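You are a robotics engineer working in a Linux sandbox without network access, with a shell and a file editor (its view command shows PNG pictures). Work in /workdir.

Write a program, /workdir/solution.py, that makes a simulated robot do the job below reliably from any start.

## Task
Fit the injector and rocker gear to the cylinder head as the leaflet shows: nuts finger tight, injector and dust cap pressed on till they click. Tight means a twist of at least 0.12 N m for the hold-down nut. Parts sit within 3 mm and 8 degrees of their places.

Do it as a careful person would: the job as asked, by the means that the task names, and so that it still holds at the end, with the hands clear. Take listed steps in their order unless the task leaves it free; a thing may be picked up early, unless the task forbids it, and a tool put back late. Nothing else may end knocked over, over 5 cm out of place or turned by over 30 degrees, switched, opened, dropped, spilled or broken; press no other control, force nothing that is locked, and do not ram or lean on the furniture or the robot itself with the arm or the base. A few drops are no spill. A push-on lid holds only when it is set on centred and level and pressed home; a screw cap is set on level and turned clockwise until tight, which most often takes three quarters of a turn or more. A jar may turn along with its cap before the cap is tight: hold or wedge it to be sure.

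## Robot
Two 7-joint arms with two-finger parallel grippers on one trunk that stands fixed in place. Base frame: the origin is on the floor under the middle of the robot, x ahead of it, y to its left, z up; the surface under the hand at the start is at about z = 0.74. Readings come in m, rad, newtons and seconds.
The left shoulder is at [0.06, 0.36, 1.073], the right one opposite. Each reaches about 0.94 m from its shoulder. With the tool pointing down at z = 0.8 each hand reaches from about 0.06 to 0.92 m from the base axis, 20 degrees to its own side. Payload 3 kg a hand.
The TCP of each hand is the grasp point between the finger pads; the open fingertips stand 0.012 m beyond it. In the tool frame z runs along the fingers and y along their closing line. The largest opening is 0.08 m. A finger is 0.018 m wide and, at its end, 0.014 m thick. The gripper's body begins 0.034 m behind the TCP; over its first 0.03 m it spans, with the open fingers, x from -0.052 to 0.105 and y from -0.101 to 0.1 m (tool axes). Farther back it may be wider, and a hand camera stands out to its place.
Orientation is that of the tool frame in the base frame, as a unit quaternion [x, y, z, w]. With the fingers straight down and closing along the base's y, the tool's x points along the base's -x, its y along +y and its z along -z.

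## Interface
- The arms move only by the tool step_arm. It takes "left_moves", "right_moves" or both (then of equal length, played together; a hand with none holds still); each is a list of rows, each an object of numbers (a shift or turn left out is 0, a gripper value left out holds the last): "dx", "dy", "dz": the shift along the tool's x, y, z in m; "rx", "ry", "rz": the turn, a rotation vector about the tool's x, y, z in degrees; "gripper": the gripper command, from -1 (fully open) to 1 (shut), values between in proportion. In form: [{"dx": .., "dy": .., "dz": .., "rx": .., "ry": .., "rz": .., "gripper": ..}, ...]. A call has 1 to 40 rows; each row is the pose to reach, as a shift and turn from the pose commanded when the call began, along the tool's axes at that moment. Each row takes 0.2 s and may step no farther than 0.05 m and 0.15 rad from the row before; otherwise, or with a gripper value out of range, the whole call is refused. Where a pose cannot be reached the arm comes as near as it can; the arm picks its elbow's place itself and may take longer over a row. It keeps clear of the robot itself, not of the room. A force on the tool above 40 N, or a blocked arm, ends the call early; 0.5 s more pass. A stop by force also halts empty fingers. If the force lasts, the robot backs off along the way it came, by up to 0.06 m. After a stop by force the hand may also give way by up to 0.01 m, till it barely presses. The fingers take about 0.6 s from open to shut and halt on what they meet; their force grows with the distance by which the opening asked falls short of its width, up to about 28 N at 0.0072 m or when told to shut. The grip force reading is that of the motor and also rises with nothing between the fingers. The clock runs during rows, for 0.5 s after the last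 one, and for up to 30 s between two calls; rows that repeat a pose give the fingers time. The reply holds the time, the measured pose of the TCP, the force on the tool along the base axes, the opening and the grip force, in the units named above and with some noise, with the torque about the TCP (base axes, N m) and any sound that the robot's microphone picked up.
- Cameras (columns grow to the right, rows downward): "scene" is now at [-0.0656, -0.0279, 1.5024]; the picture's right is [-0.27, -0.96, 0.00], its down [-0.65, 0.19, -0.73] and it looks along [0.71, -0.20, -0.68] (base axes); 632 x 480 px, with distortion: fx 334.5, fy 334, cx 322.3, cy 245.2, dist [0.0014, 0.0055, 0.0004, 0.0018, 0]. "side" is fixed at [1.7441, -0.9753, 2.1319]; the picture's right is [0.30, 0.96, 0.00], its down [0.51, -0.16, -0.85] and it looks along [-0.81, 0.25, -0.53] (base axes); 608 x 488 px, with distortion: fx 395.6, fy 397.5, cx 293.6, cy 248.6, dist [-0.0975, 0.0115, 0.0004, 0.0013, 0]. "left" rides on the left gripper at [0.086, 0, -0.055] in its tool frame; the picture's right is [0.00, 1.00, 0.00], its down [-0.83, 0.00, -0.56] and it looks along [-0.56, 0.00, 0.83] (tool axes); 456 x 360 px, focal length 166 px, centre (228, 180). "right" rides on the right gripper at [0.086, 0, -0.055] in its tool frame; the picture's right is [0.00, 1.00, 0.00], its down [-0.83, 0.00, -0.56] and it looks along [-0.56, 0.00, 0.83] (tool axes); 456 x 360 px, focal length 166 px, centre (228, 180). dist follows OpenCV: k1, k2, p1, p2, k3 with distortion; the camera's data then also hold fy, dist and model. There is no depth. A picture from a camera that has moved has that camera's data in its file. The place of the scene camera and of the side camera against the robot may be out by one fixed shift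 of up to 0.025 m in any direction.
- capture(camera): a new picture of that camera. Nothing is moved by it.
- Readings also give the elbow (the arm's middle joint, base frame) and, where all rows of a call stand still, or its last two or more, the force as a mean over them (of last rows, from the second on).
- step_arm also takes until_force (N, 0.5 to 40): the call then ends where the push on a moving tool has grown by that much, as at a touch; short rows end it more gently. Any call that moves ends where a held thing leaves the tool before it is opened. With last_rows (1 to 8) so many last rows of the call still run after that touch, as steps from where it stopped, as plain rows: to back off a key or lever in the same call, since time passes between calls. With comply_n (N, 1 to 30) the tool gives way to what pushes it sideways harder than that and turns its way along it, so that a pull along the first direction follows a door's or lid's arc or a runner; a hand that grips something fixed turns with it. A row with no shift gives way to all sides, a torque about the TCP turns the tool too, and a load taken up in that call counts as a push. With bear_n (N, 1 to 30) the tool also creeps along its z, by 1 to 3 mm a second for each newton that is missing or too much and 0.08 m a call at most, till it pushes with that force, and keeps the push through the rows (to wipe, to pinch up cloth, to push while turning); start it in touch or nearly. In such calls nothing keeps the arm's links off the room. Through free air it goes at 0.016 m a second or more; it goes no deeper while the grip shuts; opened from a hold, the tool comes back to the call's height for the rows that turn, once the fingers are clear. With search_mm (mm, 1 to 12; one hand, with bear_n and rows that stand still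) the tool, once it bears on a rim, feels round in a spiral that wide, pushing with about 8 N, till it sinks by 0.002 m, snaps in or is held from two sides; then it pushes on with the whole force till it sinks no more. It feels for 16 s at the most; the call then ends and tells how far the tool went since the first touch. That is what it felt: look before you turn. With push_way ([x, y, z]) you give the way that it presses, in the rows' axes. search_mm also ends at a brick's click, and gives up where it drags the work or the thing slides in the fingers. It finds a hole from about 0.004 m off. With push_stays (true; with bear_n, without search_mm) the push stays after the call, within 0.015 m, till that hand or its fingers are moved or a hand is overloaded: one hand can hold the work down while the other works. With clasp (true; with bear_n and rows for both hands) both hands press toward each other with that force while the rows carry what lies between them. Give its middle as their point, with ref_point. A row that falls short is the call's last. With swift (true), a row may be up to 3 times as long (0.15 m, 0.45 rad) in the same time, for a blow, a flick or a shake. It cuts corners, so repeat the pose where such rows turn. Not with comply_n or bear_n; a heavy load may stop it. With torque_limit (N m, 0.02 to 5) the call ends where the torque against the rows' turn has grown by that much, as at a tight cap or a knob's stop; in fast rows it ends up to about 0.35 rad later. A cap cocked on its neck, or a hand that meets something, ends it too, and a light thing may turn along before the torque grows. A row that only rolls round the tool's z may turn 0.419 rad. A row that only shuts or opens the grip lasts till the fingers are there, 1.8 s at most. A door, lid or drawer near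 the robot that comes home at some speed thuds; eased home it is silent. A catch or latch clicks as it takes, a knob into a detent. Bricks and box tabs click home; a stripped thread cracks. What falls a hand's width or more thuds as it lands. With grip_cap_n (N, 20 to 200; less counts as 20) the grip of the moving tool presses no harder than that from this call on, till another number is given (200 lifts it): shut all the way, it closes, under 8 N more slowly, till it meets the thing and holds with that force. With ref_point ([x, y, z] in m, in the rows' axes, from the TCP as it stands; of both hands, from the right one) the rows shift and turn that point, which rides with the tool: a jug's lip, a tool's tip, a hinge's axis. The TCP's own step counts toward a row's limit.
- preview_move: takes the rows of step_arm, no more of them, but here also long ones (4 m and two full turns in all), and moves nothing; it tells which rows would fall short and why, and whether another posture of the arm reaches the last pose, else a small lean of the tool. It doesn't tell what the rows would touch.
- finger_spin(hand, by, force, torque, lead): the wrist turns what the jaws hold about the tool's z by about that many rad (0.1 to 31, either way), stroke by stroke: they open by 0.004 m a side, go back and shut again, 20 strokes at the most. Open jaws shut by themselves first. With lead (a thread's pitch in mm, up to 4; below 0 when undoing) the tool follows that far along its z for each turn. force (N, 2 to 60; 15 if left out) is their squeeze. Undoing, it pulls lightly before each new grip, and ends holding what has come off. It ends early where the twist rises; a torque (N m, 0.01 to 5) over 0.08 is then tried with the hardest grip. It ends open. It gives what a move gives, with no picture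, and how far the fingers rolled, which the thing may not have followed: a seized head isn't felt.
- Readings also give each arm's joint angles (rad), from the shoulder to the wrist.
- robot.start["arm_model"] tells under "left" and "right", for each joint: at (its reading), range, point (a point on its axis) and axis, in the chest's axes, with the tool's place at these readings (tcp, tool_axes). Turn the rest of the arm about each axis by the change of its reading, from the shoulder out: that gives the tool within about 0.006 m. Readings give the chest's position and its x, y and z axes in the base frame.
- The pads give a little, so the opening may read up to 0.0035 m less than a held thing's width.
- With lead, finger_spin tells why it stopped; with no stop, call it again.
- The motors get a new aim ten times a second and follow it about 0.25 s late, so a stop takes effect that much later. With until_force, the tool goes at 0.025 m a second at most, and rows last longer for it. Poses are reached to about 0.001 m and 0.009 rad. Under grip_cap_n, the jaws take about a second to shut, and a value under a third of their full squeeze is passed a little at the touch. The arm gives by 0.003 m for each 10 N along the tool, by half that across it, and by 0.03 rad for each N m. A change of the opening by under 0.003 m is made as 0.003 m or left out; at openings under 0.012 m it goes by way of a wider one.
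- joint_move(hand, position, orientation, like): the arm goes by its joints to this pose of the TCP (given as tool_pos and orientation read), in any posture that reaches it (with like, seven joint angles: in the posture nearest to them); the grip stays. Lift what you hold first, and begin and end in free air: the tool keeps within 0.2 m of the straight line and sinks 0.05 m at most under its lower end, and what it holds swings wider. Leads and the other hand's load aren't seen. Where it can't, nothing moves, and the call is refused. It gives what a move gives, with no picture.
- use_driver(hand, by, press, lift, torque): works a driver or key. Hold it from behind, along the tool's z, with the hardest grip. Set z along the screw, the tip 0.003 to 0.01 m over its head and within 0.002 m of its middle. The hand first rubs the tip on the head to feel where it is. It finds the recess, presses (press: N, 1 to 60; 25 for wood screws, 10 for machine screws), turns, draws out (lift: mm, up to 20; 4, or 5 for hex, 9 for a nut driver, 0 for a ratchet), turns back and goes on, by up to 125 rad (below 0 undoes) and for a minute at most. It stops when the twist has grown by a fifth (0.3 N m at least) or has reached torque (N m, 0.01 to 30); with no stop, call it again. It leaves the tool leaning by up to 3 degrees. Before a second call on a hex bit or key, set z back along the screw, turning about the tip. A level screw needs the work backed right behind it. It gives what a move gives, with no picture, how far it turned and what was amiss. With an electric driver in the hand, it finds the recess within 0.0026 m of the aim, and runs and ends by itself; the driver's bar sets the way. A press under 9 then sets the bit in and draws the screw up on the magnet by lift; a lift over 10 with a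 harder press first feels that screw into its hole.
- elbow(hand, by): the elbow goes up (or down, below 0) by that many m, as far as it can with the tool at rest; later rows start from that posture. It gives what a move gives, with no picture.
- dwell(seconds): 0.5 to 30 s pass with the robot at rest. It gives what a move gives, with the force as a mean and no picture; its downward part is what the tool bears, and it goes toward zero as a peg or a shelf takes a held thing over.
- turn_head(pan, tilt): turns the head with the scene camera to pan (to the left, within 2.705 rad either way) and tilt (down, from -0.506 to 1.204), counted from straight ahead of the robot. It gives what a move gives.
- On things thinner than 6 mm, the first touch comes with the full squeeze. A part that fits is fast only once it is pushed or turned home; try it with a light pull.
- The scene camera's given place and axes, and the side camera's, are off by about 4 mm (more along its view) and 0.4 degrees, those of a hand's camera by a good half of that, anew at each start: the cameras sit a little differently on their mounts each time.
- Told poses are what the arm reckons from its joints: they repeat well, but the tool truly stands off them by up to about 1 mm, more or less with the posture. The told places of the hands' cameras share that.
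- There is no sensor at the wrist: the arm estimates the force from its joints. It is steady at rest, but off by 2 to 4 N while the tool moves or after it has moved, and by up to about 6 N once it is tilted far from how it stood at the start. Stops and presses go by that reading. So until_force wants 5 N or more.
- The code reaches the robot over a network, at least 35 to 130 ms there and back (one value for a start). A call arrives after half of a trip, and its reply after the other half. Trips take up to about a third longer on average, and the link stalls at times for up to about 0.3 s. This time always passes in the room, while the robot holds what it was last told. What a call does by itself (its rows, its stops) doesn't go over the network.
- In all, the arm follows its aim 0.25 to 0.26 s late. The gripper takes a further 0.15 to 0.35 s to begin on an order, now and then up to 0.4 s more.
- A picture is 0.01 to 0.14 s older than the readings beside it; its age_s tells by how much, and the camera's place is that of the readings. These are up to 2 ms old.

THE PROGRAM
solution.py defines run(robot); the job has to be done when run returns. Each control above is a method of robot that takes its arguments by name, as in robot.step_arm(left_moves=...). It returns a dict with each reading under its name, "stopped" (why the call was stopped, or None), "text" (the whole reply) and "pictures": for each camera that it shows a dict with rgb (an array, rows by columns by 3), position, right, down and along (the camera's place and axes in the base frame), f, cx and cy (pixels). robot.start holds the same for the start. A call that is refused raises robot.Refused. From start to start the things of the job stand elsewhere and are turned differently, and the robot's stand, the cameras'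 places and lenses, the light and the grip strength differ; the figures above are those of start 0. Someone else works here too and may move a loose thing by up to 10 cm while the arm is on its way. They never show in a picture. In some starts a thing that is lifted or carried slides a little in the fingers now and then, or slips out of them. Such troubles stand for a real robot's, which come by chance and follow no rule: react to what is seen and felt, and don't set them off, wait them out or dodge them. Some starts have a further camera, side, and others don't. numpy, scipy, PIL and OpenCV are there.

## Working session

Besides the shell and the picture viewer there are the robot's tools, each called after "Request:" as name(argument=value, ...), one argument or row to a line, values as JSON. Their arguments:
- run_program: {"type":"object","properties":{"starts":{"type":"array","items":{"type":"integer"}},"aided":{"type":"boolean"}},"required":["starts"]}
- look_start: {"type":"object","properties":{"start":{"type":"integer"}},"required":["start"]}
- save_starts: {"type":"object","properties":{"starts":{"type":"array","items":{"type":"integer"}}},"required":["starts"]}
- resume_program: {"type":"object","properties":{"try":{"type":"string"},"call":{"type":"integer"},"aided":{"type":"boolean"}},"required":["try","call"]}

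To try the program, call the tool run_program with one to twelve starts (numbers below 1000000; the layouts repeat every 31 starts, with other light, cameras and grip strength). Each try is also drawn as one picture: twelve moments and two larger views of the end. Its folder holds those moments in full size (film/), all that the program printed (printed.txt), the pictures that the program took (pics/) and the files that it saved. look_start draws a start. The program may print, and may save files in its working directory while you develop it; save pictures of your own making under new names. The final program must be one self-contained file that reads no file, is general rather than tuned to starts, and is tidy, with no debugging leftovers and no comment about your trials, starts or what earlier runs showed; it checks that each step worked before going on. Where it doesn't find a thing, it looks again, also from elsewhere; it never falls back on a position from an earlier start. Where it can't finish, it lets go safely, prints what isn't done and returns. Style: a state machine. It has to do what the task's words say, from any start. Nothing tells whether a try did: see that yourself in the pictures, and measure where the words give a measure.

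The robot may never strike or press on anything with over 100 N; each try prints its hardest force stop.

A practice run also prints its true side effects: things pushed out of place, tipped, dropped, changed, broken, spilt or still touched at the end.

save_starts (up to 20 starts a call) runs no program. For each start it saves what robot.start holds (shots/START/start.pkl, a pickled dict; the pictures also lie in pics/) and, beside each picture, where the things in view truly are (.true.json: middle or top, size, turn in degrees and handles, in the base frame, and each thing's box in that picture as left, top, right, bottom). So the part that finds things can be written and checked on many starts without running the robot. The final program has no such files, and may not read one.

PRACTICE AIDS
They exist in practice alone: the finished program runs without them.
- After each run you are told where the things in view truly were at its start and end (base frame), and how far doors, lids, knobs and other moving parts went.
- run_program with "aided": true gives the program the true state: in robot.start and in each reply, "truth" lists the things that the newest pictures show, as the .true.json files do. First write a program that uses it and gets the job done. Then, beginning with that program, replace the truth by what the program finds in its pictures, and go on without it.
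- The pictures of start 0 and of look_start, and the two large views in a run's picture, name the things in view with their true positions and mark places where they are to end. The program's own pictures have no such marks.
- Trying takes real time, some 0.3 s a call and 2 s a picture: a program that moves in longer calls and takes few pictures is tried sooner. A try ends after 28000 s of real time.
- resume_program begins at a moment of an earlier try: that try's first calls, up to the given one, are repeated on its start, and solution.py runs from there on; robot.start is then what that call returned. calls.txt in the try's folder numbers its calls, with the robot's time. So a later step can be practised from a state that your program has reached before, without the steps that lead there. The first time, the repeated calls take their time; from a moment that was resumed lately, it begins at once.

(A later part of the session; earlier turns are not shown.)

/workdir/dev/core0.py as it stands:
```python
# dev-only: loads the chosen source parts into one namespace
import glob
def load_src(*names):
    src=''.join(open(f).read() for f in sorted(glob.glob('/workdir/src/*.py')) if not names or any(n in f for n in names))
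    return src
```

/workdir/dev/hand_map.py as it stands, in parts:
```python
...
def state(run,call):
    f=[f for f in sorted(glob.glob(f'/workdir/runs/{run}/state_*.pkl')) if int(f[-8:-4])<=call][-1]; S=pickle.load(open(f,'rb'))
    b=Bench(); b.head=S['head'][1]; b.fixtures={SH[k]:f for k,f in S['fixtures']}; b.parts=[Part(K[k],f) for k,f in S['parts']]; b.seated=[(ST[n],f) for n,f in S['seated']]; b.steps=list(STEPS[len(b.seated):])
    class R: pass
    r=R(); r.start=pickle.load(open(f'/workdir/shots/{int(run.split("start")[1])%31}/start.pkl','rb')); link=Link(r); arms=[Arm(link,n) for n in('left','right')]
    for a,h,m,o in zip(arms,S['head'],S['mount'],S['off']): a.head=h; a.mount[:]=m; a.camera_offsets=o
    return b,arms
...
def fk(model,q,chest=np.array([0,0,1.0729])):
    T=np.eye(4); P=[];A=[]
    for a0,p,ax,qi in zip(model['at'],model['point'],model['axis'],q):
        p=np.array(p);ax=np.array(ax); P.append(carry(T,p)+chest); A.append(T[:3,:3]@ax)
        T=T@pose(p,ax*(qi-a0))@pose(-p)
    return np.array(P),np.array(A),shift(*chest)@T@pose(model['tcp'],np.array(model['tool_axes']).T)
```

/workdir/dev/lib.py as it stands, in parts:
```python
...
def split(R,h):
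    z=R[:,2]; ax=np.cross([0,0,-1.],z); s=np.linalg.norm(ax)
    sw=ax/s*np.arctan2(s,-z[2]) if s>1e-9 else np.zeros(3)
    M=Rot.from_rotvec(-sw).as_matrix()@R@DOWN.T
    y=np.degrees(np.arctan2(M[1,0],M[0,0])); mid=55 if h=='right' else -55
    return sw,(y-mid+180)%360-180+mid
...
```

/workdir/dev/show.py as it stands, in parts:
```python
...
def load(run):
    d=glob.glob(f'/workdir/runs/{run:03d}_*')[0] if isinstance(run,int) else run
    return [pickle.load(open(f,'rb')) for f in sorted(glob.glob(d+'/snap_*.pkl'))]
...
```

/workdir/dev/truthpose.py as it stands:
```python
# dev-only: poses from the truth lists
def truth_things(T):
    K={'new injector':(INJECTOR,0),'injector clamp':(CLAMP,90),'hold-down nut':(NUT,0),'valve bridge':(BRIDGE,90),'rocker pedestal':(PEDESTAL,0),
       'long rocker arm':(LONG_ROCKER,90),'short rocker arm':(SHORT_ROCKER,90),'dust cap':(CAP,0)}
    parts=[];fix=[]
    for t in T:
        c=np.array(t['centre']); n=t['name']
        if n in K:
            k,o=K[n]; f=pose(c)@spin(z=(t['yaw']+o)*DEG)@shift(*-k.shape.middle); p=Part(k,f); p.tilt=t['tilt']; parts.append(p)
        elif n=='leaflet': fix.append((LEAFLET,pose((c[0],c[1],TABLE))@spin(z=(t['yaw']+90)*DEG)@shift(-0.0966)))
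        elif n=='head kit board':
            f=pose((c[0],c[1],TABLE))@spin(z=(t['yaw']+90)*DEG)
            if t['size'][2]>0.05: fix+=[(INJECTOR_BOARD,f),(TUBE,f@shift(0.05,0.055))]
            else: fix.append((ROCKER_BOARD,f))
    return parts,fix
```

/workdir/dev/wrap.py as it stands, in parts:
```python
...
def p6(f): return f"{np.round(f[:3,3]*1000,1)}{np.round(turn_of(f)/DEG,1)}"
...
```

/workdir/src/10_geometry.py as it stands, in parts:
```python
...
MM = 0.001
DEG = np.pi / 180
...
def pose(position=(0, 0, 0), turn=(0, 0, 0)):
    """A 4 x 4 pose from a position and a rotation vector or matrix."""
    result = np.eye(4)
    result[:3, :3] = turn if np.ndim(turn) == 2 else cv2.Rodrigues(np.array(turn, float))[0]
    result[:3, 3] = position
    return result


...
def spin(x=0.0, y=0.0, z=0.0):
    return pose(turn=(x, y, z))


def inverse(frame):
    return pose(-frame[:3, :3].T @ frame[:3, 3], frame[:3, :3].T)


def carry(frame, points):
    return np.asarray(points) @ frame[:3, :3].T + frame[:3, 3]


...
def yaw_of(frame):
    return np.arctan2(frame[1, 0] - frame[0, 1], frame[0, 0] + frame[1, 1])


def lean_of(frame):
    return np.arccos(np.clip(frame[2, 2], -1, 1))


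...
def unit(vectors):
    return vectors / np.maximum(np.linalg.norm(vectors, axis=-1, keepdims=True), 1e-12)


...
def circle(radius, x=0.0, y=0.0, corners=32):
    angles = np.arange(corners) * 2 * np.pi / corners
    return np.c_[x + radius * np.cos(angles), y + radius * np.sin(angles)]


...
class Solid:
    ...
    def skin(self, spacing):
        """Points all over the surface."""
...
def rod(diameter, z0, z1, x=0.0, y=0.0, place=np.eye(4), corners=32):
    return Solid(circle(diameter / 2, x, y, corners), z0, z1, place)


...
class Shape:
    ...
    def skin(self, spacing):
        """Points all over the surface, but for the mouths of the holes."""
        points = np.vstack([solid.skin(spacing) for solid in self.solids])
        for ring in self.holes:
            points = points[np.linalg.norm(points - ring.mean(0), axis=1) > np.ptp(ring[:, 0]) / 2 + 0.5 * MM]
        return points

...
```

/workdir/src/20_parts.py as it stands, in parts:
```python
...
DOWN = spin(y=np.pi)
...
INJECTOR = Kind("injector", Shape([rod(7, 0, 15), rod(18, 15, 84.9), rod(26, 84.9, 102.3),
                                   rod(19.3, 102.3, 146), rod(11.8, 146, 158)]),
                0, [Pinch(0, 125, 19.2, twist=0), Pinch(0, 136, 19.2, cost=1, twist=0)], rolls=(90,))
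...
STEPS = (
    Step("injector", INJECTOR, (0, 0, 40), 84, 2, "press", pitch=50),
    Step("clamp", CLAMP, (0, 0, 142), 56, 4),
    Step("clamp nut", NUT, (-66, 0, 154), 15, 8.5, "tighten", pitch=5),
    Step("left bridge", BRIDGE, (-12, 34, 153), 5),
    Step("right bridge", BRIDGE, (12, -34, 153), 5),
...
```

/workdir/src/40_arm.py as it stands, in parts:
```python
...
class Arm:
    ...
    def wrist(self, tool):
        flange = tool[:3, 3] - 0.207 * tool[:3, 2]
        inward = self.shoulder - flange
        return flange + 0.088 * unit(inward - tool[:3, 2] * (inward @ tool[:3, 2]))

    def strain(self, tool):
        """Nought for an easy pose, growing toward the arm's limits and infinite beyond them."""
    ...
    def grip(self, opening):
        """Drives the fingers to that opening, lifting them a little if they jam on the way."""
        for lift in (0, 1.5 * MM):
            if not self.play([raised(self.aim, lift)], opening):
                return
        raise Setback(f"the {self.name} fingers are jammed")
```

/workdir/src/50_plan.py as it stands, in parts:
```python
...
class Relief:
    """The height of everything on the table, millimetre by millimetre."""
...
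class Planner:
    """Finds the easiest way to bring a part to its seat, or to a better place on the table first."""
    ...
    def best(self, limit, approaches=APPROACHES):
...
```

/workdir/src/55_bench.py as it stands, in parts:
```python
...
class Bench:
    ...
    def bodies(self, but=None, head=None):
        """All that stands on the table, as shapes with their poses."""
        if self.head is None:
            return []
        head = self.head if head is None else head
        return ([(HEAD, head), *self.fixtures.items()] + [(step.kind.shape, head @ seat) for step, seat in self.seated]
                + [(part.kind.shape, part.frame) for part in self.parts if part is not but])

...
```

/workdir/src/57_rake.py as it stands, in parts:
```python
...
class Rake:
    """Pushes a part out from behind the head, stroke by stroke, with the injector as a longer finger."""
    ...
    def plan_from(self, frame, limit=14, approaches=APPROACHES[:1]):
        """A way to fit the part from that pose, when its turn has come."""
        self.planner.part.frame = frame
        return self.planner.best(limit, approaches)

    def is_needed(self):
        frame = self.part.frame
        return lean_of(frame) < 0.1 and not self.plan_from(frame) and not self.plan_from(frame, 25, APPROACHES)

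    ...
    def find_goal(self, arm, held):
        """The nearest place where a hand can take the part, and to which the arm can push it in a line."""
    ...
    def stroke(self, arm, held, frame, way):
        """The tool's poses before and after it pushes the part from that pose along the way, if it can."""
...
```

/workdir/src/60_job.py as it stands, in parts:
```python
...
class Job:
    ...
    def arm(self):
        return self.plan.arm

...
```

```bash
cd /workdir && grep -E "^==|recognise|follow|clarity" runs/020_start32/log.txt | cut -c1-190 | head -70
```

```text
== survey [injector] #0 t=0 cpu=0 mb=103 pic 0
== calibrate [injector] #33 t=41 cpu=6 mb=187 pic 10
  clarity [np.float64(0.64), np.float64(0.68)]
== find_parts [injector] #68 t=103 cpu=22 mb=216 pic 20
  follow d=2.8 injector v[0, 1, 2, 3] sup 0.61 moved [-0.  -1.9  1.3][-0.2  0.7  0. ] at [738.1 244.2 751.3] lean 1 err [-0.8 -0.3 -0.7] true tilt 0 yaw -90.0
  recognise pedestal v[20, 21] sup 0.52 moved [ 0.1  0.2 -0.6][-0.1 -0.   0.4] at [ 453.3 -314.4  739.4] lean 0 err [-0.8  1.6 -0.2] true tilt 0 yaw 75.0
  recognise clamp v[22, 23] sup 0.68 moved [-0.  -0.1  0.1][-0.  0.  0.] at [455.3  61.2 740.1] lean 0 err [-1.3  0.6 -0.2] true tilt 0 yaw 37.0
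  recognise short rocker v[24, 25] sup 0.55 moved [-0.   0.1 -0.3][ 0. -0. -0.] at [ 480.3 -159.9  739.7] lean 0 err [-1.1  0.5 -0.3] true tilt 0 yaw 148.0
  recognise long rocker v[26, 27] sup 0.54 moved [-0.1 -0.   1.1][-0.1  1.3  0.2] at [ 796.5 -243.8  747.4] lean 11 err [ 0.1 -0.3 -0. ] true tilt 12 yaw 130.0
  recognise bridge v[28, 29] sup 0.53 moved [ 0.2 -1.2 -0.3][0.  0.  0.4] at [ 846.2 -343.4  739.8] lean 0 err [ 0.2 -0.4 -0.1] true tilt 0 yaw 95.0
  recognise bridge v[30, 31] sup 0.35 moved [-0.5 -0.4 -0.8][ 0.4 -1.6  0.5] at [ 600.7 -321.2  759.6] lean 179 err [-220.2   91.8    1.5] true tilt 8 yaw 110.0
  recognise bridge v[32, 33] sup 0.35 moved [1.2 0.3 0.6][-0.2 -7.  -0. ] at [ 601.9 -329.5  746.8] lean 7 err [-220.    83.6    2.9] true tilt 8 yaw 110.0
  recognise bridge v[34, 35] sup 0.35 moved [-0.2  2.2 -2.5][-1.   0.4  0. ] at [602.8 192.9 743.8] lean 1 err [-243.2  536.     3.9] true tilt 0 yaw 95.0
  recognise bridge v[36, 37] sup 0.46 moved [ 2.5 -2.4 -1.2][  0.1 -15.6  -0.1] at [593.1 177.6 750.5] lean 73 err [-246.2  520.6    5.6] true tilt 0 yaw 95.0
  recognise bridge v[38, 39] sup 0.54 moved [0.2 0.2 1.2][-0.8  1.2  0.1] at [ 819.8 -413.3  744.7] lean 7 err [-0.3 -0.2  0.8] true tilt 8 yaw 110.0
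  recognise dust cap v[40, 41] sup 0.69 moved [-0.   0.   0.1][-0.  -0.   0.7] at [626.7 317.3 740.1] lean 0 err [-1.3  0.3 -0.7] true tilt 0 yaw -5.0
  recognise nut v[42, 43] sup 0.61 moved [ 0.1 -0.4 -0.1][-0.  -0.  -0.8] at [603.4 367.1 739.9] lean 0 err [-0.6  0.1 -0.8] true tilt 0 yaw 31.0
  recognise nut v[44, 45] sup 0.60 moved [ 0.8  0.1 -0.1][ 0.  -0.   6.1] at [871.6  47.3 739.9] lean 0 err [-1.4  0.3 -0.8] true tilt 0 yaw -162.0
  recognise nut v[46, 47] sup 0.56 moved [ 0.2 -0.2  0.9][-0.   0.   5.6] at [621.  192.8 747.1] lean 0 err [-1.  -0.1 -0.6] true tilt 0 yaw 41.0
== choose [injector] #160 t=268 cpu=58 mb=216 pic 48
== inspect [injector] #160 t=268 cpu=81 mb=256 pic 48 plan left cost 0.5 pitch 0 x 0 depth 3.2 open 31 seat True lean 0
  follow d=2.5 injector v[48, 49] sup 0.66 moved [ 0.1 -2.1  0. ][-0.2 -0.2  0. ] at [739.5 244.  750. ] lean 0 err [-0.7 -0.6 -2. ] true tilt 0 yaw -90.0
== pick [injector] #166 t=298 cpu=81 mb=256 pic 50
== push_out [injector] #172 t=306 cpu=81 mb=256 pic 51
== align [injector] #172 t=306 cpu=90 mb=256 pic 51
== insert [injector] #181 t=324 cpu=90 mb=256 pic 53 held [  0.4   0.5 133.4][ -0.1 179.6  -0.5]
== press [injector] #182 t=328 cpu=90 mb=256 pic 53
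== release [injector] #183 t=331 cpu=90 mb=256 pic 53
== check [injector] #186 t=336 cpu=90 mb=256 pic 53
== choose [clamp] #188 t=337 cpu=91 mb=256 pic 54
== inspect [clamp] #188 t=337 cpu=92 mb=256 pic 54 plan right cost 1.1 pitch 0 x -35 depth 3.2 open 29 seat True lean 0
  follow d=1.5 clamp v[54, 55] sup 0.71 moved [-0.   0.   0.6][0. 0. 0.] at [456.5  60.4 740.6] lean 0 err [-0.1 -0.2  0.2] true tilt 0 yaw 37.0
== pick [clamp] #196 t=352 cpu=92 mb=256 pic 56
== align [clamp] #202 t=358 cpu=92 mb=256 pic 57
== insert [clamp] #213 t=370 cpu=92 mb=256 pic 59 held [-34.6   0.4  15.6][  0.1 179.8  -0.2]
== release [clamp] #215 t=374 cpu=92 mb=256 pic 59
== check [clamp] #217 t=376 cpu=92 mb=256 pic 59
== choose [clamp nut] #219 t=377 cpu=93 mb=256 pic 60
== inspect [clamp nut] #219 t=377 cpu=93 mb=256 pic 60 plan left cost 0.8 pitch 0 x 0 depth 3.2 open 27 seat True lean 0
  follow d=0.5 nut v[60, 61] sup 0.61 moved [-0.  0.  0.][ 0.  -0.   0.1] at [603.2 367.5 740. ] lean 0 err [-0.8  0.5 -0.7] true tilt 0 yaw 31.0
== pick [clamp nut] #228 t=391 cpu=93 mb=256 pic 62
== align [clamp nut] #236 t=398 cpu=93 mb=256 pic 63
== insert [clamp nut] #246 t=408 cpu=94 mb=256 pic 65 held [-0.5 -0.2 15.9][ -0.7 179.7   0.7]
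== tighten [clamp nut] #248 t=410 cpu=94 mb=256 pic 65
== release [clamp nut] #257 t=569 cpu=94 mb=256 pic 65
== check [clamp nut] #259 t=572 cpu=94 mb=256 pic 65
== choose [left bridge] #261 t=573 cpu=94 mb=256 pic 66
== inspect [left bridge] #261 t=573 cpu=95 mb=256 pic 66 plan right cost 1.4 pitch -12 x -10 depth 3.2 open 27 seat True lean 5
  follow d=0.8 bridge v[66, 67] sup 0.49 moved [ 0.9 -1.4  0.6][-0.1  0.5 -0.1] at [ 820.1 -412.8  744.2] lean 7 err [-0.1  0.1  0.2] true tilt 8 yaw 110.0
== pick [left bridge] #269 t=587 cpu=95 mb=256 pic 68
== align [left bridge] #277 t=594 cpu=95 mb=256 pic 69
== insert [left bridge] #286 t=603 cpu=95 mb=256 pic 71 held [-9.2  0.4 17.5][  -1.2 -168.    -0.2]
== release [left bridge] #288 t=606 cpu=95 mb=256 pic 71
== check [left bridge] #291 t=609 cpu=95 mb=256 pic 71
== choose [right bridge] #293 t=610 cpu=95 mb=256 pic 72
== inspect [right bridge] #293 t=610 cpu=96 mb=256 pic 72 plan right cost 2.4 pitch -4 x -20 depth 3.2 open 27 seat True lean 4
  follow d=0.5 bridge v[72, 73] sup 0.53 moved [-0.1  0.   0.2][-0. -0. -0.] at [ 845.8 -343.3  740.2] lean 0 err [-0.2 -0.3  0.3] true tilt 0 yaw 95.0
== pick [right bridge] #299 t=618 cpu=96 mb=256 pic 74
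== align [right bridge] #305 t=624 cpu=96 mb=256 pic 75
== insert [right bridge] #315 t=636 cpu=97 mb=256 pic 77 held [-19.4   0.4  16.8][  -0.7 -176.3    0.1]
== release [right bridge] #316 t=638 cpu=97 mb=256 pic 77
== check [right bridge] #318 t=641 cpu=97 mb=256 pic 77
== choose [pedestal] #320 t=642 cpu=97 mb=256 pic 78
== inspect [pedestal] #320 t=642 cpu=97 mb=256 pic 78 plan right cost 1.1 pitch -4 x 0 depth 3.2 open 45 seat True lean 4
  follow d=2.4 pedestal v[78, 79] sup 0.56 moved [-0.  -0.   0.3][-0.1  0.   0. ] at [ 453.6 -316.6  740.3] lean 0 err [-0.4 -0.6  0.7] true tilt 0 yaw 75.0
== pick [pedestal] #326 t=650 cpu=97 mb=256 pic 80
== align [pedestal] #332 t=656 cpu=98 mb=256 pic 81
== insert [pedestal] #339 t=664 cpu=98 mb=256 pic 83 held [ 2.   0.2 43.1][   0.3 -175.7   -0.2]
== release [pedestal] #340 t=668 cpu=98 mb=256 pic 83
== check [pedestal] #342 t=670 cpu=98 mb=256 pic 83
```

```bash
cd /workdir && cat dev/t_rake.py; cat dev/data.py; cat dev/t_a.py; ls runs/020_start32/ | head -30; grep -E "^==|EXC" runs/020_start32/log.txt | tail -22 | cut -c1-150
```

```text
exec(open('/workdir/dev/data.py').read())
L=pickle.load(open('/workdir/dev/layouts.pkl','rb')); K={s.kind.name:s.kind for s in STEPS}; SH=dict(LEAFLET=LEAFLET,TUBE=TUBE,A=INJECTOR_BOARD,B=ROCKER_BOARD)
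class R: pass
for s in map(int,sys.argv[1:]):
    r=R(); r.start=pickle.load(open(f'/workdir/shots/{s}/start.pkl','rb')); link=Link(r); arms=[Arm(link,n) for n in('left','right')]
    head,fx,P=L[s]; b=Bench(); b.head=head; b.fixtures={SH[n]:f for n,f in fx}; b.parts=[Part(K[n],f) for n,f in P]
    for a in arms:a.head=head
    inj=[p for p in b.parts if p.kind is INJECTOR][0]; t=time.time()
    plans=[Planner([a],inj,STEPS[0],Relief(b.bodies(inj))).best(45) for a in arms]
    print(s,'head',head[:2,3],[(p.arm.name,round(p.cost),round(p.grip.pitch/DEG)) for p in plans if p])
    b.parts.remove(inj)
    for p in b.parts:
        if (p.middle-head[:3,3])[0]<0.1 or abs((p.middle-head[:3,3])[1])>0.25: continue
        t=time.time(); rk=Rake(arms,b,p); need=rk.is_needed(); print('  ',p.kind.name,(p.middle-head[:3,3])[:2],need,f'{time.time()-t:.0f}s',flush=True)
        if need:
            for pl in plans:
                if pl:
                    t=time.time(); held=inverse(pl.grip.tool); g=rk.find_goal(pl.arm,held)
                    txt=''
                    if g is not None:
                        st=rk.stroke(pl.arm,held,p.frame,unit(g-p.middle)*Rake.STROKE); txt=f'lean {lean_of(st[0]@held)/DEG:.0f} heading {yaw_of(st[0]@DOWN)/DEG:.0f} strain {pl.arm.strain(st[0]):.1f}'
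                    print('     ',pl.arm.name,None if g is None else (g-p.middle)[:2]*1000,txt,f'{time.time()-t:.0f}s',flush=True)
import sys,time,glob,os; sys.path.insert(0,'/workdir/dev')
from core0 import load_src
exec(load_src()); exec(open('/workdir/dev/truthpose.py').read())
from show import *
np.set_printoptions(precision=2,suppress=True,linewidth=190)
def p6(f): return f"{np.round(f[:3,3]*1000,1)}{np.round(turn_of(f)/DEG,1)}"
class Data:
    def __init__(s,d):
        s.dir=d; s.start=int(d.split('start')[-1]); s.snaps=load(d); t=pickle.load(open(d+'/truth.pkl','rb'))
        s.T=t['T']; s.head=dict(zip(('left','right'),t['head'])); s.mount=dict(zip(('left','right'),t['mount'])); s.off=dict(zip(('left','right'),t['off']))
        s.parts,s.fix=truth_things(s.T)
    def views(s,tag,hand=None):
        out=[]
        for k,d in enumerate(s.snaps):
            if d['tag'] in ([tag] if isinstance(tag,str) else tag) and hand in (None,d['cam']):
                v=View(pic(d),d[d['cam']+'_width'],s.mount[d['cam']]); v.tool[:3,3]-=s.off[d['cam']]; v.number=k; v.hand=d['cam']; v.truth=d.get('truth'); out.append(v)
        return out
def datasets(*starts):
    L=sorted((os.path.dirname(f) for f in glob.glob('/workdir/runs/*/truth.pkl')),key=lambda d:int(d.split('start')[-1]))
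    for d in L:
        if not starts or int(d.split('start')[-1]) in starts: yield Data(d)
def overlay(view,items,size=300,pad=12,box=None,gamma=0.75,others=()):
    E=[Edges(view,sh,f,2,others) for sh,f in items]; E=[e for e in E if e.count]
    if box is None:
        at=np.vstack([e.at for e in E]) if E else np.array([[0,0],[456,360.]])
        lo=np.maximum(at.min(0)-pad,0).astype(int); hi=np.minimum(at.max(0)+pad,[456,360]).astype(int)
    else: lo,hi=np.array(box[:2]),np.array(box[2:])
    s=size/max(hi-lo)
    im=cv2.resize(view.rgb[lo[1]:hi[1],lo[0]:hi[0]],None,fx=s,fy=s,interpolation=cv2.INTER_CUBIC)
    im=(255*(np.clip(im,0,255)/255)**gamma).astype(np.uint8)
    for e in E:
      for p,o in zip(e.at,e.outline):
        q=(p-lo+0.5)*s-0.5; cv2.circle(im,(int(q[0]*16),int(q[1]*16)),9,(255,0,0) if o else (0,255,0),-1,cv2.LINE_AA,4)
    return np.ascontiguousarray(im[::-1,::-1])
def label(im,t): cv2.putText(im,str(t),(2,12),0,0.42,(0,0,0),3); cv2.putText(im,str(t),(2,12),0,0.42,(255,255,255),1); return im
exec(open('/workdir/dev/hand_map.py').read())
run='020_start45'; b,arms=state(run,70); V=[view_of(run,k,arms) for k in range(20)]
p=np.array([0.885,-0.575,0.747]); ims=[]
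for v in V:
    if v.shows(p[None])[0]:
        q=v.project(p); ims.append(label(np.ascontiguousarray(cv2.resize(cv2.getRectSubPix(v.rgb,(90,90),tuple(q)),(200,200),interpolation=cv2.INTER_CUBIC)[::-1,::-1]),v.number))
at=b.atlas(V,0.085); E=at.edges(3); m=np.clip(np.hypot(*E)*300,0,255).astype(np.uint8)[::-1,::-1]
frames=[shift(z=fl+0.007)@spin(z=h)@shift(*-BRIDGE.shape.middle) for fl in FLOORS for h in np.arange(0,np.pi,7.5*DEG)]
for me,f in at.best(frames,functools.partial(at.votes,BRIDGE.shape),14): print(round(me,2),carry(f,BRIDGE.shape.middle))
from PIL import Image
tot=0;w=0
for c,wo in at.laid(TABLE+0.008): tot=tot+c*wo[...,None]**2; w=w+wo[...,None]**2
o=(tot/(w+1e-6)).astype(np.uint8)[::-1,::-1]
top=np.hstack([np.dstack([m]*3),o]); row=np.hstack(ims[:5]); W=max(top.shape[1],row.shape[1])
Image.fromarray(np.vstack([np.pad(x,((0,0),(0,W-x.shape[1]),(0,0))) for x in (top,row)])).save('view/a.png')
all.txt
calls.txt
film
film.png
fits.pkl
log.txt
pics
printed.txt
snap_000.pkl
snap_001.pkl
snap_002.pkl
snap_003.pkl
snap_004.pkl
snap_005.pkl
snap_006.pkl
snap_007.pkl
snap_008.pkl
snap_009.pkl
snap_010.pkl
snap_011.pkl
snap_012.pkl
snap_013.pkl
snap_014.pkl
snap_015.pkl
snap_016.pkl
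snap_017.pkl
snap_018.pkl
snap_019.pkl
snap_020.pkl
snap_021.pkl
== release [left rocker nut] #442 t=964 cpu=117 mb=256 pic 102
== check [left rocker nut] #444 t=966 cpu=117 mb=256 pic 102
== choose [right rocker nut] #446 t=967 cpu=118 mb=256 pic 103
  EXC Setback('no nut can be gripped where it lies')
== recover [right rocker nut] #446 t=967 cpu=128 mb=256 pic 103
== choose [right rocker nut] #446 t=967 cpu=128 mb=256 pic 103
== survey [right rocker nut] #446 t=967 cpu=128 mb=256 pic 103
== find_parts [right rocker nut] #479 t=1022 cpu=128 mb=256 pic 113
== choose [right rocker nut] #486 t=1035 cpu=130 mb=256 pic 115
  EXC Setback('no nut can be gripped where it lies')
== recover [right rocker nut] #486 t=1035 cpu=140 mb=256 pic 115
== choose [right rocker nut] #486 t=1035 cpu=140 mb=256 pic 115
== survey [right rocker nut] #486 t=1035 cpu=140 mb=256 pic 115
== find_parts [right rocker nut] #517 t=1086 cpu=141 mb=256 pic 125
== choose [right rocker nut] #524 t=1099 cpu=142 mb=256 pic 127
  EXC Setback('no nut can be gripped where it lies')
== recover [right rocker nut] #524 t=1099 cpu=153 mb=256 pic 127
== choose [right rocker nut] #524 t=1099 cpu=153 mb=256 pic 127
== survey [right rocker nut] #524 t=1099 cpu=153 mb=256 pic 127
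== find_parts [right rocker nut] #557 t=1152 cpu=153 mb=256 pic 137
== choose [right rocker nut] #565 t=1166 cpu=155 mb=256 pic 139
  EXC Setback('no nut can be gripped where it lies')
```

View /workdir/runs/020_start32/film.png

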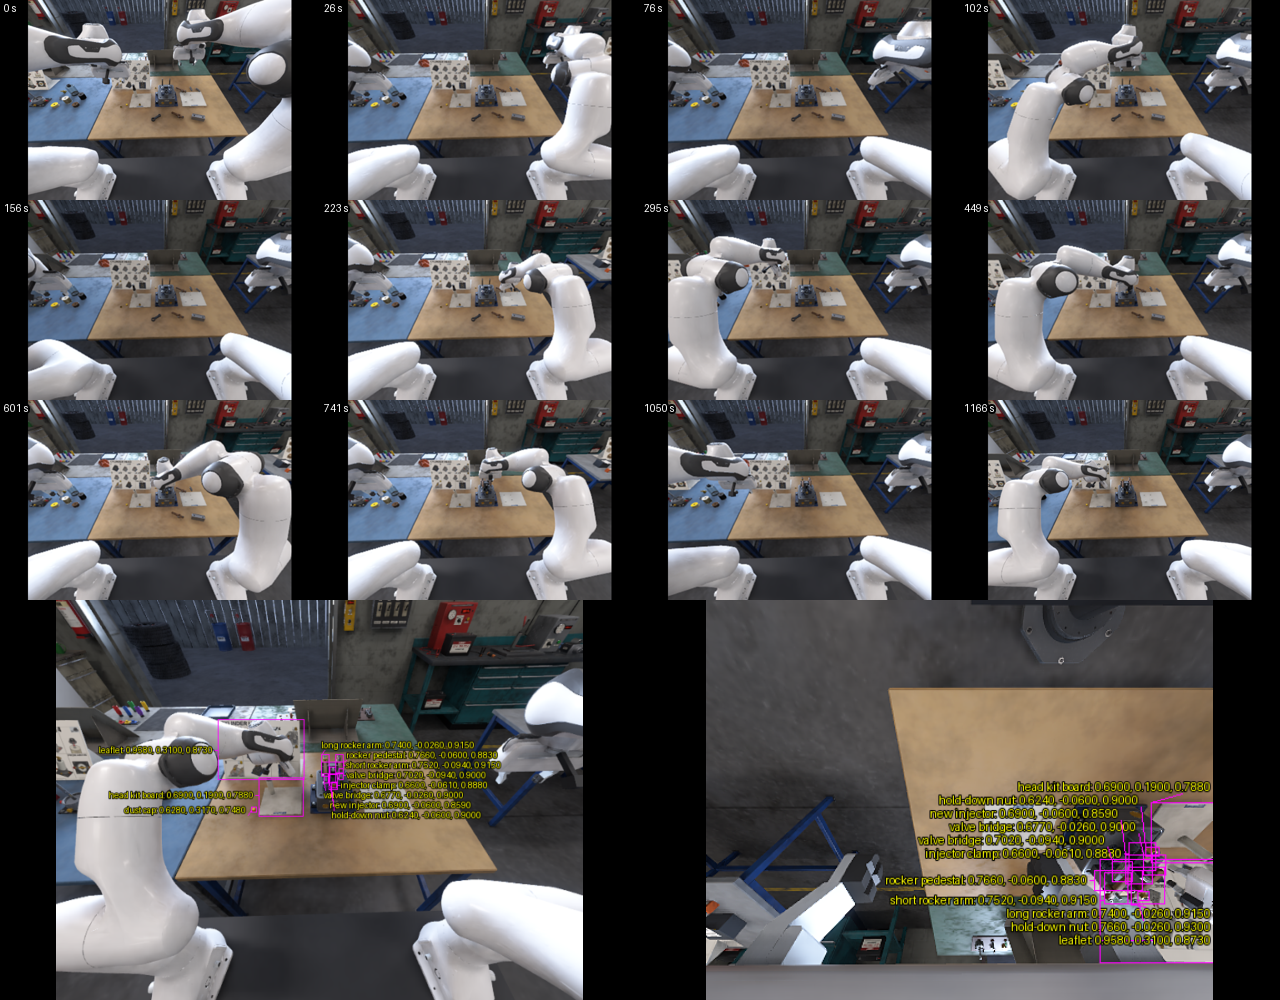

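```bash
cd /workdir && cat > dev/t_r2.py <<'EOF'
exec(open('/workdir/dev/hand_map.py').read())
run,call=sys.argv[1],int(sys.argv[2]); b,arms=state(run,call)
print('head',p6(b.head),[(k,p6(f)) for k,f in zip('BALT',b.fixtures.values())])
inj=[p for p in b.parts if p.kind is INJECTOR][0]
plans=[Planner([a],inj,STEPS[0],Relief(b.bodies(inj))).best(45) for a in arms]
print([(p.arm.name,round(p.cost),round(p.grip.pitch/DEG)) for p in plans if p])
for p in b.parts:
    if p is inj or (p.middle-b.head[:3,3])[0]<0.1: continue
    t=time.time(); rk=Rake(arms,b,p); need=rk.is_needed(); print('  ',p.kind.name,p.middle,need,f'{time.time()-t:.0f}s',flush=True)
    if need:
        for pl in plans:
            if pl:
                t=time.time(); held=inverse(pl.grip.tool); g=rk.find_goal(pl.arm,held)
                print('     ',pl.arm.name,None if g is None else (g-p.middle)[:2]*1000,f'{time.time()-t:.0f}s',flush=True)
                for w in np.c_[circle(0.03,corners=24),np.zeros(24)]:
                    st=rk.stroke(pl.arm,held,p.frame,w)
                    if st: print('        way',w[:2]*1000,f'lean {lean_of(st[0]@held)/DEG:.0f} heading {yaw_of(st[0]@DOWN)/DEG:.0f} strain {pl.arm.strain(st[0]):.1f}',[bool(rk.stroke(pl.arm,held,pose(k*w)@p.frame,w)) for k in range(1,5)],[bool(rk.plan_from(pose(k*w)@p.frame)) for k in range(1,6)])
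EOF
python3 dev/t_r2.py 020_start32 160
```

```text
head [690.2 -60.2 739.9][-0. -0. -0.] [('B', '[862.  315.4 742.6][ 0.1  0.  -3. ]'), ('A', '[739.2 246.4 738. ][-0.1  0.   0.1]'), ('L', '[689.3 191.3 738.1][-0.1  0.   0.1]'), ('T', '[ 694.8 -325.1  738.1][-0.  0. -0.]')]
[('left', 0, 0), ('right', 21, -45)]
   long rocker [ 0.82 -0.23  0.76] False 0s
   bridge [ 0.85 -0.34  0.75] False 1s
   bridge [ 0.82 -0.41  0.75] False 0s
   nut [0.87 0.05 0.75] True 12s
      left None 8s
        way [30.  0.] lean 20 heading -60 strain 0.3 [True, True, True, False] [False, False, False, False, False]
        way [28.98  7.76] lean 20 heading -60 strain 0.3 [True, True, True, False] [False, False, False, False, False]
        way [25.98 15.  ] lean 20 heading -60 strain 0.3 [True, False, False, False] [False, False, False, False, False]
        way [21.21 21.21] lean 20 heading -60 strain 0.3 [False, False, False, False] [False, False, False, False, False]
        way [15.   25.98] lean 20 heading -60 strain 0.4 [False, False, False, False] [False, False, False, False, False]
        way [ 7.76 28.98] lean 20 heading -60 strain 0.4 [False, False, False, False] [False, False, False, False, False]
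        way [ 0. 30.] lean 20 heading -60 strain 0.5 [False, False, False, False] [False, False, False, False, False]
        way [-7.76 28.98] lean 20 heading -60 strain 0.6 [False, False, False, True] [False, False, False, True, True]
        way [-15.    25.98] lean 20 heading -80 strain 0.7 [False, True, True, False] [False, False, True, True, True]
        way [-21.21  21.21] lean 20 heading -60 strain 0.8 [True, True, False, False] [False, False, False, True, True]
        way [-25.98  15.  ] lean 20 heading -60 strain 0.9 [True, False, False, False] [False, False, True, True, True]
        way [-28.98   7.76] lean 20 heading -60 strain 0.9 [True, True, True, False] [False, False, False, False, True]
        way [-30.   0.] lean 20 heading -60 strain 0.8 [False, False, False, False] [False, False, False, False, False]
        way [-28.98  -7.76] lean 20 heading -60 strain 0.8 [False, False, False, False] [False, False, False, False, False]
        way [-25.98 -15.  ] lean 20 heading -60 strain 0.7 [True, False, False, False] [False, False, False, False, False]
        way [-21.21 -21.21] lean 20 heading -60 strain 0.6 [True, False, False, False] [False, False, False, False, False]
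        way [-15.   -25.98] lean 20 heading -60 strain 0.5 [True, False, False, False] [False, False, False, False, False]
        way [ -7.76 -28.98] lean 20 heading -60 strain 0.4 [True, True, False, False] [False, False, False, False, False]
        way [ -0. -30.] lean 20 heading 0 strain 0.4 [True, True, True, False] [False, False, False, False, False]
        way [  7.76 -28.98] lean 20 heading 0 strain 0.4 [True, True, True, False] [False, False, False, False, False]
        way [ 15.   -25.98] lean 20 heading 0 strain 0.4 [True, True, False, False] [False, False, False, False, False]
        way [ 21.21 -21.21] lean 20 heading -120 strain 0.4 [True, True, False, False] [False, False, False, False, False]
        way [ 25.98 -15.  ] lean 20 heading -100 strain 0.3 [True, True, True, False] [False, False, False, False, False]
        way [28.98 -7.76] lean 20 heading -80 strain 0.3 [True, True, False, False] [False, False, False, False, False]
      right None 1s
```

```bash
cd /workdir && grep -n -B14 -A3 -m1 "EXC" runs/020_start57/all.txt | cut -c1-330; echo; grep -n -B10 -A12 -m1 "EXC" runs/020_start53/all.txt | cut -c1-330
```

```text
260-    #322 t=708.7 r n=1 last=[0.1, 0.1, 0.1, -0.0, -0.0, 0.0, 0] pos=[614.6 -26.  916. ] F=[-0.5, 2.5, -0.9] w=14.5 q=[0.684, 0.417, -0.134, 1.976, -0.101, 0.579, 0.663]
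261-== insert [left bridge] #322 t=709 cpu=98 mb=254 pic 74 held [-9.9 -0.  17.6][  -0.9 -168.3   -0.4]
262-  #323 t=710 step_a r n=3 {'until_force': 9} pos=[615.5 -25.8 908.1] F=[2.4, 3.1, 5.1] w=14.5 g=43.0 h=0.9 
263-== release [left bridge] #323 t=710 cpu=98 mb=254 pic 74
264-  #324 t=712 step_a r n=1  pos=[615.4 -25.8 908.1] F=[0.8, 2.5, -0.4] w=20.7 g=0.0  
265-    #325 t=712.8 r n=3 last=[-7.0, 0.0, -33.3, 0.0, -0.0, 0.0, 0] pos=[614.4 -26.7 938.8] F=[0.9, 2.8, -0.3] w=20.7 q=[0.684, 0.377, -0.134, 1.972, -0.105, 0.623, 0.66]
266-    #326 t=713.6 r n=1 last=[-1.7, 0.7, -3.0, -0.1, 0.0, 0.0, 0] pos=[615.7 -25.8 942.8] F=[0.3, 1.1, -0.6] w=20.7 q=[0.684, 0.375, -0.133, 1.963, -0.105, 0.634, 0.658]
267-== check [left bridge] #326 t=714 cpu=98 mb=254 pic 74
268-  see_head head v[74] sup 0.57 moved [-0.2 -0.1 -0.2][ 0. -0.  0.] at [640.  -60.3 739. ] lean 0 
269-  check bridge v[74] sup 0.59 moved [0.2 0.3 0.4][-0.1 -0.4  0. ] at [628.1 -26.  892.4] lean 0 err [ 1.   0.  -0.5] true tilt 0 yaw 89.0
270-== choose [right bridge] #328 t=715 cpu=98 mb=254 pic 75
271-== inspect [right bridge] #328 t=715 cpu=104 mb=254 pic 75 plan right cost 13.5 pitch -24 x -20 depth -1.0 open 27 seat False lean 24
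272-    #329 t=724.2 r n=13 last=[-278.7, -183.0, 153.3, 2.3, -12.1, 6.2, 0.3] pos=[ 917.7 -211.8  848. ] F=[0.0, 0.8, 0.7] w=26.7 q=[0.253, 1.272, -0.148, 0.731, -0.002, 0.754, 0.361]
273-  #332 t=727 step_a r n=4  pos=[ 902.8 -208.   813.2] F=[1.3, 1.8, 1.0] w=26.7 g=0.0  the right forearm leant on something, up to 16 N | stopped in row 4 (right hand): the force on the tool passed its limit at 40 N (the readings are from after the stop); the commanded pose is now the measured one
274:  EXC Setback('the right arm did not get there (stopped in row 4 (right hand): the force on the tool passed its limit at 40 N (the readings are from after the stop); the commanded pose is now the measured one)')
275-== recover [right bridge] #332 t=727 cpu=104 mb=254 pic 76
276-== choose [right bridge] #332 t=727 cpu=104 mb=254 pic 76
277-== inspect [right bridge] #332 t=727 cpu=110 mb=254 pic 76 plan right cost 13.5 pitch -24 x -20 depth -1.0 open 27 seat False lean 24

275-  #329 t=736 step_a r n=1  pos=[608.1 -26.3 908.9] F=[-0.4, 0.8, 2.7] w=20.6 g=0.1  
276-    #330 t=736.7 r n=3 last=[-2.6, 0.0, -33.6, -0.0, -0.0, 0.0, 0] pos=[608.  -26.8 939.6] F=[-1.7, -0.1, -1.3] w=20.6 q=[0.693, 0.401, -0.148, 1.895, 0.017, 0.789, 0.56]
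277-    #331 t=737.5 r n=1 last=[-0.3, 0.5, -3.0, -0.5, -0.1, 0.0, 0] pos=[608.1 -27.1 942.7] F=[-0.6, -0.2, -0.7] w=20.6 q=[0.689, 0.393, -0.145, 1.899, 0.024, 0.787, 0.553]
278-== check [left bridge] #331 t=738 cpu=113 mb=256 pic 77
279-  see_head head v[77] sup 0.62 moved [-0.1 -0.6 -0. ][-0. -0. -0.] at [640.3 -60.5 739.7] lean 0 
280-  check bridge v[77] sup 0.60 moved [0.  0.  0.5][ 0.  -0.5 -0. ] at [628.2 -26.5 893.2] lean 1 err [ 0.2 -0.5  0.3] true tilt 0 yaw 89.0
281-== choose [right bridge] #333 t=738 cpu=113 mb=256 pic 78
282-== inspect [right bridge] #333 t=738 cpu=114 mb=256 pic 78 plan right cost 3.3 pitch 0 x -20 depth 1.2 open 27 seat True lean 0
283-    #334 t=742.9 r n=11 last=[-212.3, -133.3, 128.1, 0.0, 4.4, -2.1, 0.3] pos=[ 827.7 -162.6  830.1] F=[0.8, -0.2, 0.8] w=26.6 q=[0.311, 1.157, -0.122, 0.853, 0.124, 1.138, 0.187]
284-  #337 t=746 step_a r n=4  pos=[ 795.5 -158.2  779.3] F=[1.1, -0.9, 0.7] w=26.6 g=0.1  the right forearm leant on something, up to 17 N | stopped in row 4 (right hand): the arm was blocked; the commanded pose is now the measured one
285:  EXC Setback('the right arm did not get there (stopped in row 4 (right hand): the arm was blocked; the commanded pose is now the measured one)')
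286-== recover [right bridge] #337 t=746 cpu=114 mb=256 pic 79
287-== choose [right bridge] #337 t=746 cpu=114 mb=256 pic 79
288-== inspect [right bridge] #337 t=746 cpu=115 mb=256 pic 79 plan right cost 3.3 pitch 0 x -20 depth 1.2 open 27 seat True lean 0
289-    #338 t=748.3 r n=4 last=[-31.8, -4.9, -51.5, -0.0, -0.3, -0.0, 0.3] pos=[ 827.4 -162.7  831.1] F=[-1.0, -0.5, 0.2] w=26.6 q=[0.309, 1.155, -0.117, 0.855, 0.119, 1.14, 0.188]
290-  #341 t=751 step_a r n=4  pos=[ 796.4 -158.7  780.8] F=[0.2, -0.1, -0.1] w=26.6 g=0.0  the right forearm leant on something, up to 9 N
291-  follow d=0.7 bridge v[79, 80] sup 0.57 moved [ 0.2 -2.   0. ][-0.  -0.  -0.1] at [ 817.2 -157.4  740. ] lean 0 err [ 0.2 -0.4  0.1] true tilt 0 yaw 92.0
292-== pick [right bridge] #343 t=752 cpu=115 mb=256 pic 81
293-    #344 t=753.0 r n=1 last=[-0.1, 0.5, 0.4, 0.0, -0.0, -0.3, 0] pos=[ 796.5 -157.6  780.8] F=[-0.2, -0.5, -0.3] w=26.6 q=[0.339, 1.087, -0.11, 1.117, 0.122, 0.946, 0.192]
294-  #345 t=754 step_a r n=1  pos=[ 797.7 -157.3  780. ] F=[-1.5, -0.5, -0.2] w=26.6 g=0.0  the right forearm leant on something, up to 5 N
295-  #346 t=755 step_a r n=1  pos=[ 797.4 -159.1  780.3] F=[-1.1, 0.4, -0.2] w=26.6 g=0.0  the right forearm leant on something, up to 6 N
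296-  #347 t=757 step_a r n=5 {'until_force': 12} pos=[ 797.4 -158.2  792.5] F=[0.3, 0.6, -0.4] w=26.6 g=0.1  the right forearm leant on something, up to 46 N | hardest press of base, trunk or arm so far: 46 N | stopped in row 4 (right hand): the arm was blocked (forearm on something outside); the commanded pose is now the measu
297-  #348 t=759 step_a r n=7 {'until_force': 12} pos=[ 797.2 -157.1  792. ] F=[-0.2, -0.2, 0.5] w=26.6 g=0.1  the right forearm leant on something, up to 48 N | hardest press of base, trunk or arm so far: 46 N | stopped in row 6 (right hand): the arm was blocked (forearm on something outside); the commanded pose is now the meas
```

```bash
cd /workdir && cat > dev/t_fa.py <<'EOF'
exec(open('/workdir/dev/hand_map.py').read())
from PIL import Image
ims=[]
for s in (0,3):
    st=pickle.load(open(f'/workdir/shots/{s}/start.pkl','rb'))
    for cam in ('scene','side'):
        if cam not in st['pictures']: continue
        p=st['pictures'][cam]; im=np.array(p['rgb']).copy(); R=np.array([p['right'],p['down'],p['along']])
        k=3; im=cv2.resize(im,None,fx=k,fy=k,interpolation=cv2.INTER_CUBIC); allp=[]
        for name in ('left','right'):
            m=st['arm_model'][name]; P,A,T=fk(m,st[name+'_joint angles'])
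            if s==0 and cam=='scene': print(name,np.round(P,3),np.round(A,2))
            w=P[5]+A[5]*((P[4]-P[5])@A[5]); d=-A[4] if A[4]@(w-P[3])>0 else A[4]; side=unit(np.cross(T[:3,2],d))
            F=pose(w,np.array([np.cross(side,d),side,d]).T)
            for sol,col in ((rod(110,0,130,place=spin(x=-np.pi/2),corners=16),(255,0,0)),(rod(120,-60,300,corners=16),(0,200,0))):
                pts=carry(F,sol.skin(20*MM))
                K=np.array([[p['f'],0,p['cx']],[0,p.get('fy',p['f']),p['cy']],[0,0,1]])
                q=cv2.projectPoints((pts-p['position'])@R.T,np.zeros(3),np.zeros(3),K,np.array(p.get('dist',[0,0,0,0,0]),float))[0][:,0]*k
                h=cv2.convexHull(q.astype(np.int32)); cv2.polylines(im,[h],True,col,2); allp.append(q)
        q=np.vstack(allp); lo=np.maximum(q.min(0)-60,0).astype(int); hi=q.max(0).astype(int)+60
        im=im[lo[1]:hi[1],lo[0]:hi[0]]; ims.append(cv2.resize(im,(700,int(700*im.shape[0]/im.shape[1])),interpolation=cv2.INTER_AREA))
rows=[ims[i:i+2] for i in range(0,len(ims),2)]; out=[]
for r in rows:
    H=max(i.shape[0] for i in r); x=np.hstack([np.pad(i,((0,H-i.shape[0]),(0,0),(0,0))) for i in r]); out.append(np.pad(x,((0,0),(0,1400-x.shape[1]),(0,0))))
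Image.fromarray(np.vstack(out)).save('view/a.png')
EOF
python3 dev/t_fa.py
```

```text
left [[0.06 0.36 1.07]
 [0.06 0.36 1.07]
 [0.13 0.34 1.38]
 [0.2  0.31 1.36]
 [0.57 0.18 1.37]
 [0.57 0.18 1.37]
 [0.66 0.15 1.26]] [[ 0.    0.   -1.  ]
 [ 0.25  0.97  0.  ]
 [-0.22  0.06 -0.97]
 [ 0.34  0.94 -0.02]
 [-0.92  0.34  0.2 ]
 [ 0.35  0.94 -0.  ]
 [ 0.    0.    1.  ]]
right [[ 0.06 -0.36  1.07]
 [ 0.06 -0.36  1.07]
 [-0.07 -0.37  1.36]
 [ 0.   -0.36  1.39]
 [ 0.38 -0.31  1.28]
 [ 0.38 -0.31  1.28]
 [ 0.46 -0.3   1.18]] [[ 0.    0.    1.  ]
 [-0.05  1.    0.  ]
 [-0.42 -0.02  0.91]
 [-0.12  0.99 -0.04]
 [ 0.88  0.09 -0.47]
 [-0.11  0.99 -0.  ]
 [-0.   -0.   -1.  ]]
```

View /workdir/view/a.png

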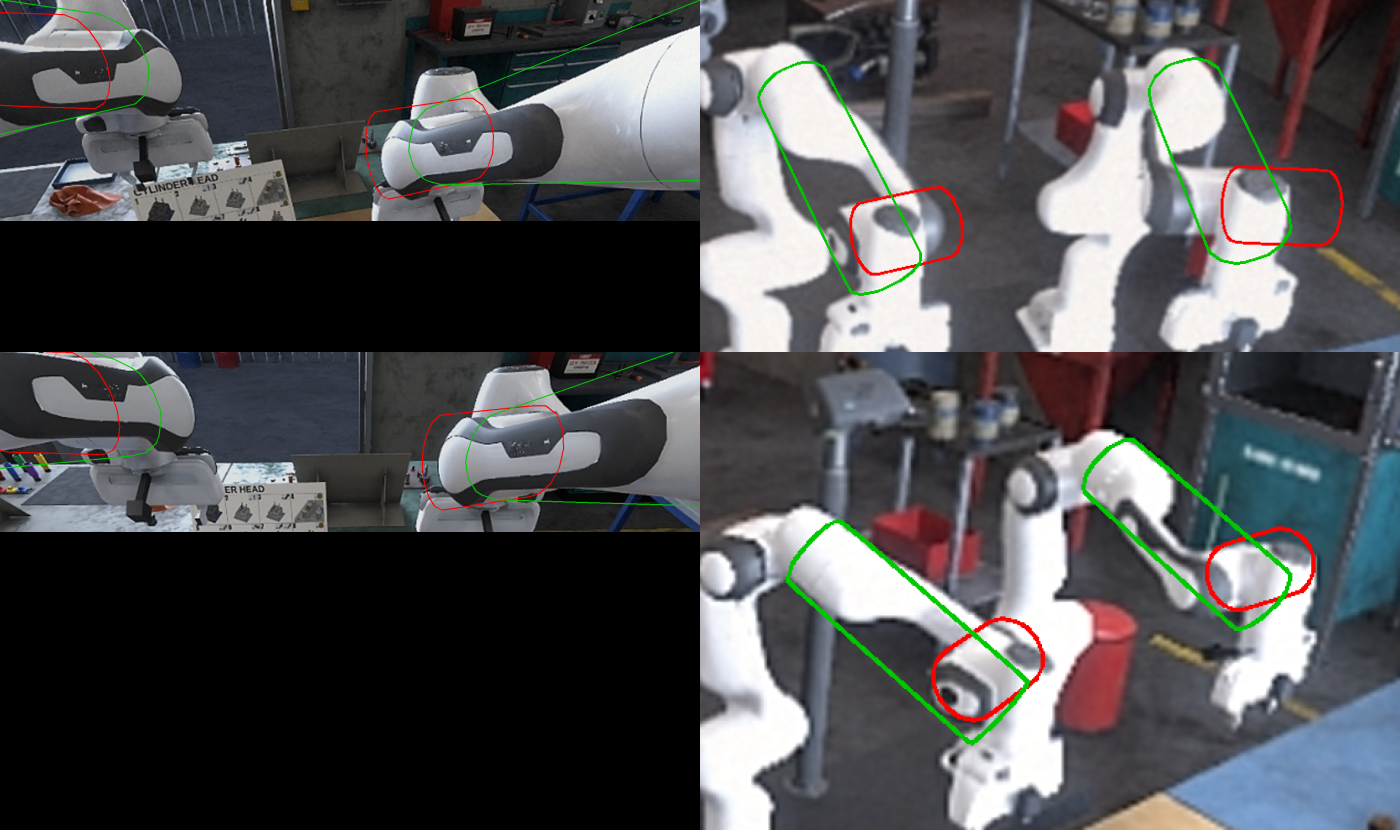

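```bash
cd /workdir && cat > dev/t_fb.py <<'EOF'
exec(open('/workdir/dev/hand_map.py').read())
import re
for run,call in (('020_start53',345),('020_start57',332)):
    b,arms=state(run,call); st=pickle.load(open(f'/workdir/shots/{int(run.split("start")[1])%31}/start.pkl','rb'))
    ks=[k for k in range(60,110) if os.path.exists(f'runs/{run}/snap_{k:03d}.pkl')]
    qs=[]
    if '53' in run: qs=[[0.339, 1.087, -0.11, 1.117, 0.122, 0.946, 0.192],[0.311, 1.157, -0.122, 0.853, 0.124, 1.138, 0.187]]
    else: qs=[[0.253, 1.272, -0.148, 0.731, -0.002, 0.754, 0.361]]
    for q in qs:
        P,A,T=fk(st['arm_model']['right'],q); w=P[5]; d=-A[4] if A[4]@(w-P[3])>0 else A[4]; side=unit(np.cross(T[:3,2],d))
        F=pose(w,np.array([np.cross(side,d),side,d]).T)
        print(run,'tool',T[:3,3],'wrist',w,'model wrist',arms[1].wrist(T),'d',d,'elbow',P[3])
        for n,pt in (('stud R',(76,-34,200)),('stud L',(76,34,200)),('inj',(0,0,198))):
            print('   ',n,carry(inverse(F)@b.head,np.array(pt)*MM)*1000)
EOF
python3 dev/t_fb.py; grep -h "leant" runs/02*/log.txt runs/01[4-9]*/log.txt | grep -o "the [a-z]* [a-z ]* leant on [a-z ]*" | sort | uniq -c; grep -l "leant" runs/02*/log.txt runs/01[4-9]*/log.txt
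```

```text
020_start53 tool [ 0.8  -0.16  0.78] wrist [ 0.71 -0.18  0.99] model wrist [ 0.71 -0.18  0.99] d [-0.79 -0.17  0.59] elbow [ 0.36 -0.26  1.15]
    stud R [-26.23  78.8  -46.57]
    stud L [-17.65 145.2  -58.46]
    inj [-67.18 128.39   6.35]
020_start53 tool [ 0.83 -0.16  0.83] wrist [ 0.74 -0.18  1.04] model wrist [ 0.74 -0.18  1.04] d [-0.89 -0.19  0.42] elbow [ 0.37 -0.27  1.12]
    stud R [-92.29  90.61 -34.58]
    stud L [-86.3 157.1 -47.5]
    inj [-122.39  139.76   25.53]
020_start57 tool [ 0.92 -0.21  0.85] wrist [ 0.76 -0.22  1.  ] model wrist [ 0.76 -0.22  1.  ] d [-0.9  -0.13  0.41] elbow [ 0.38 -0.29  1.09]
    stud R [-46.42 141.53  -7.42]
    stud L [-31.91 207.36 -16.34]
    inj [-69.84 190.38  55.83]
     57 the right forearm leant on something
runs/020_start48/log.txt
runs/020_start53/log.txt
runs/020_start57/log.txt
runs/018_start38/log.txt
```

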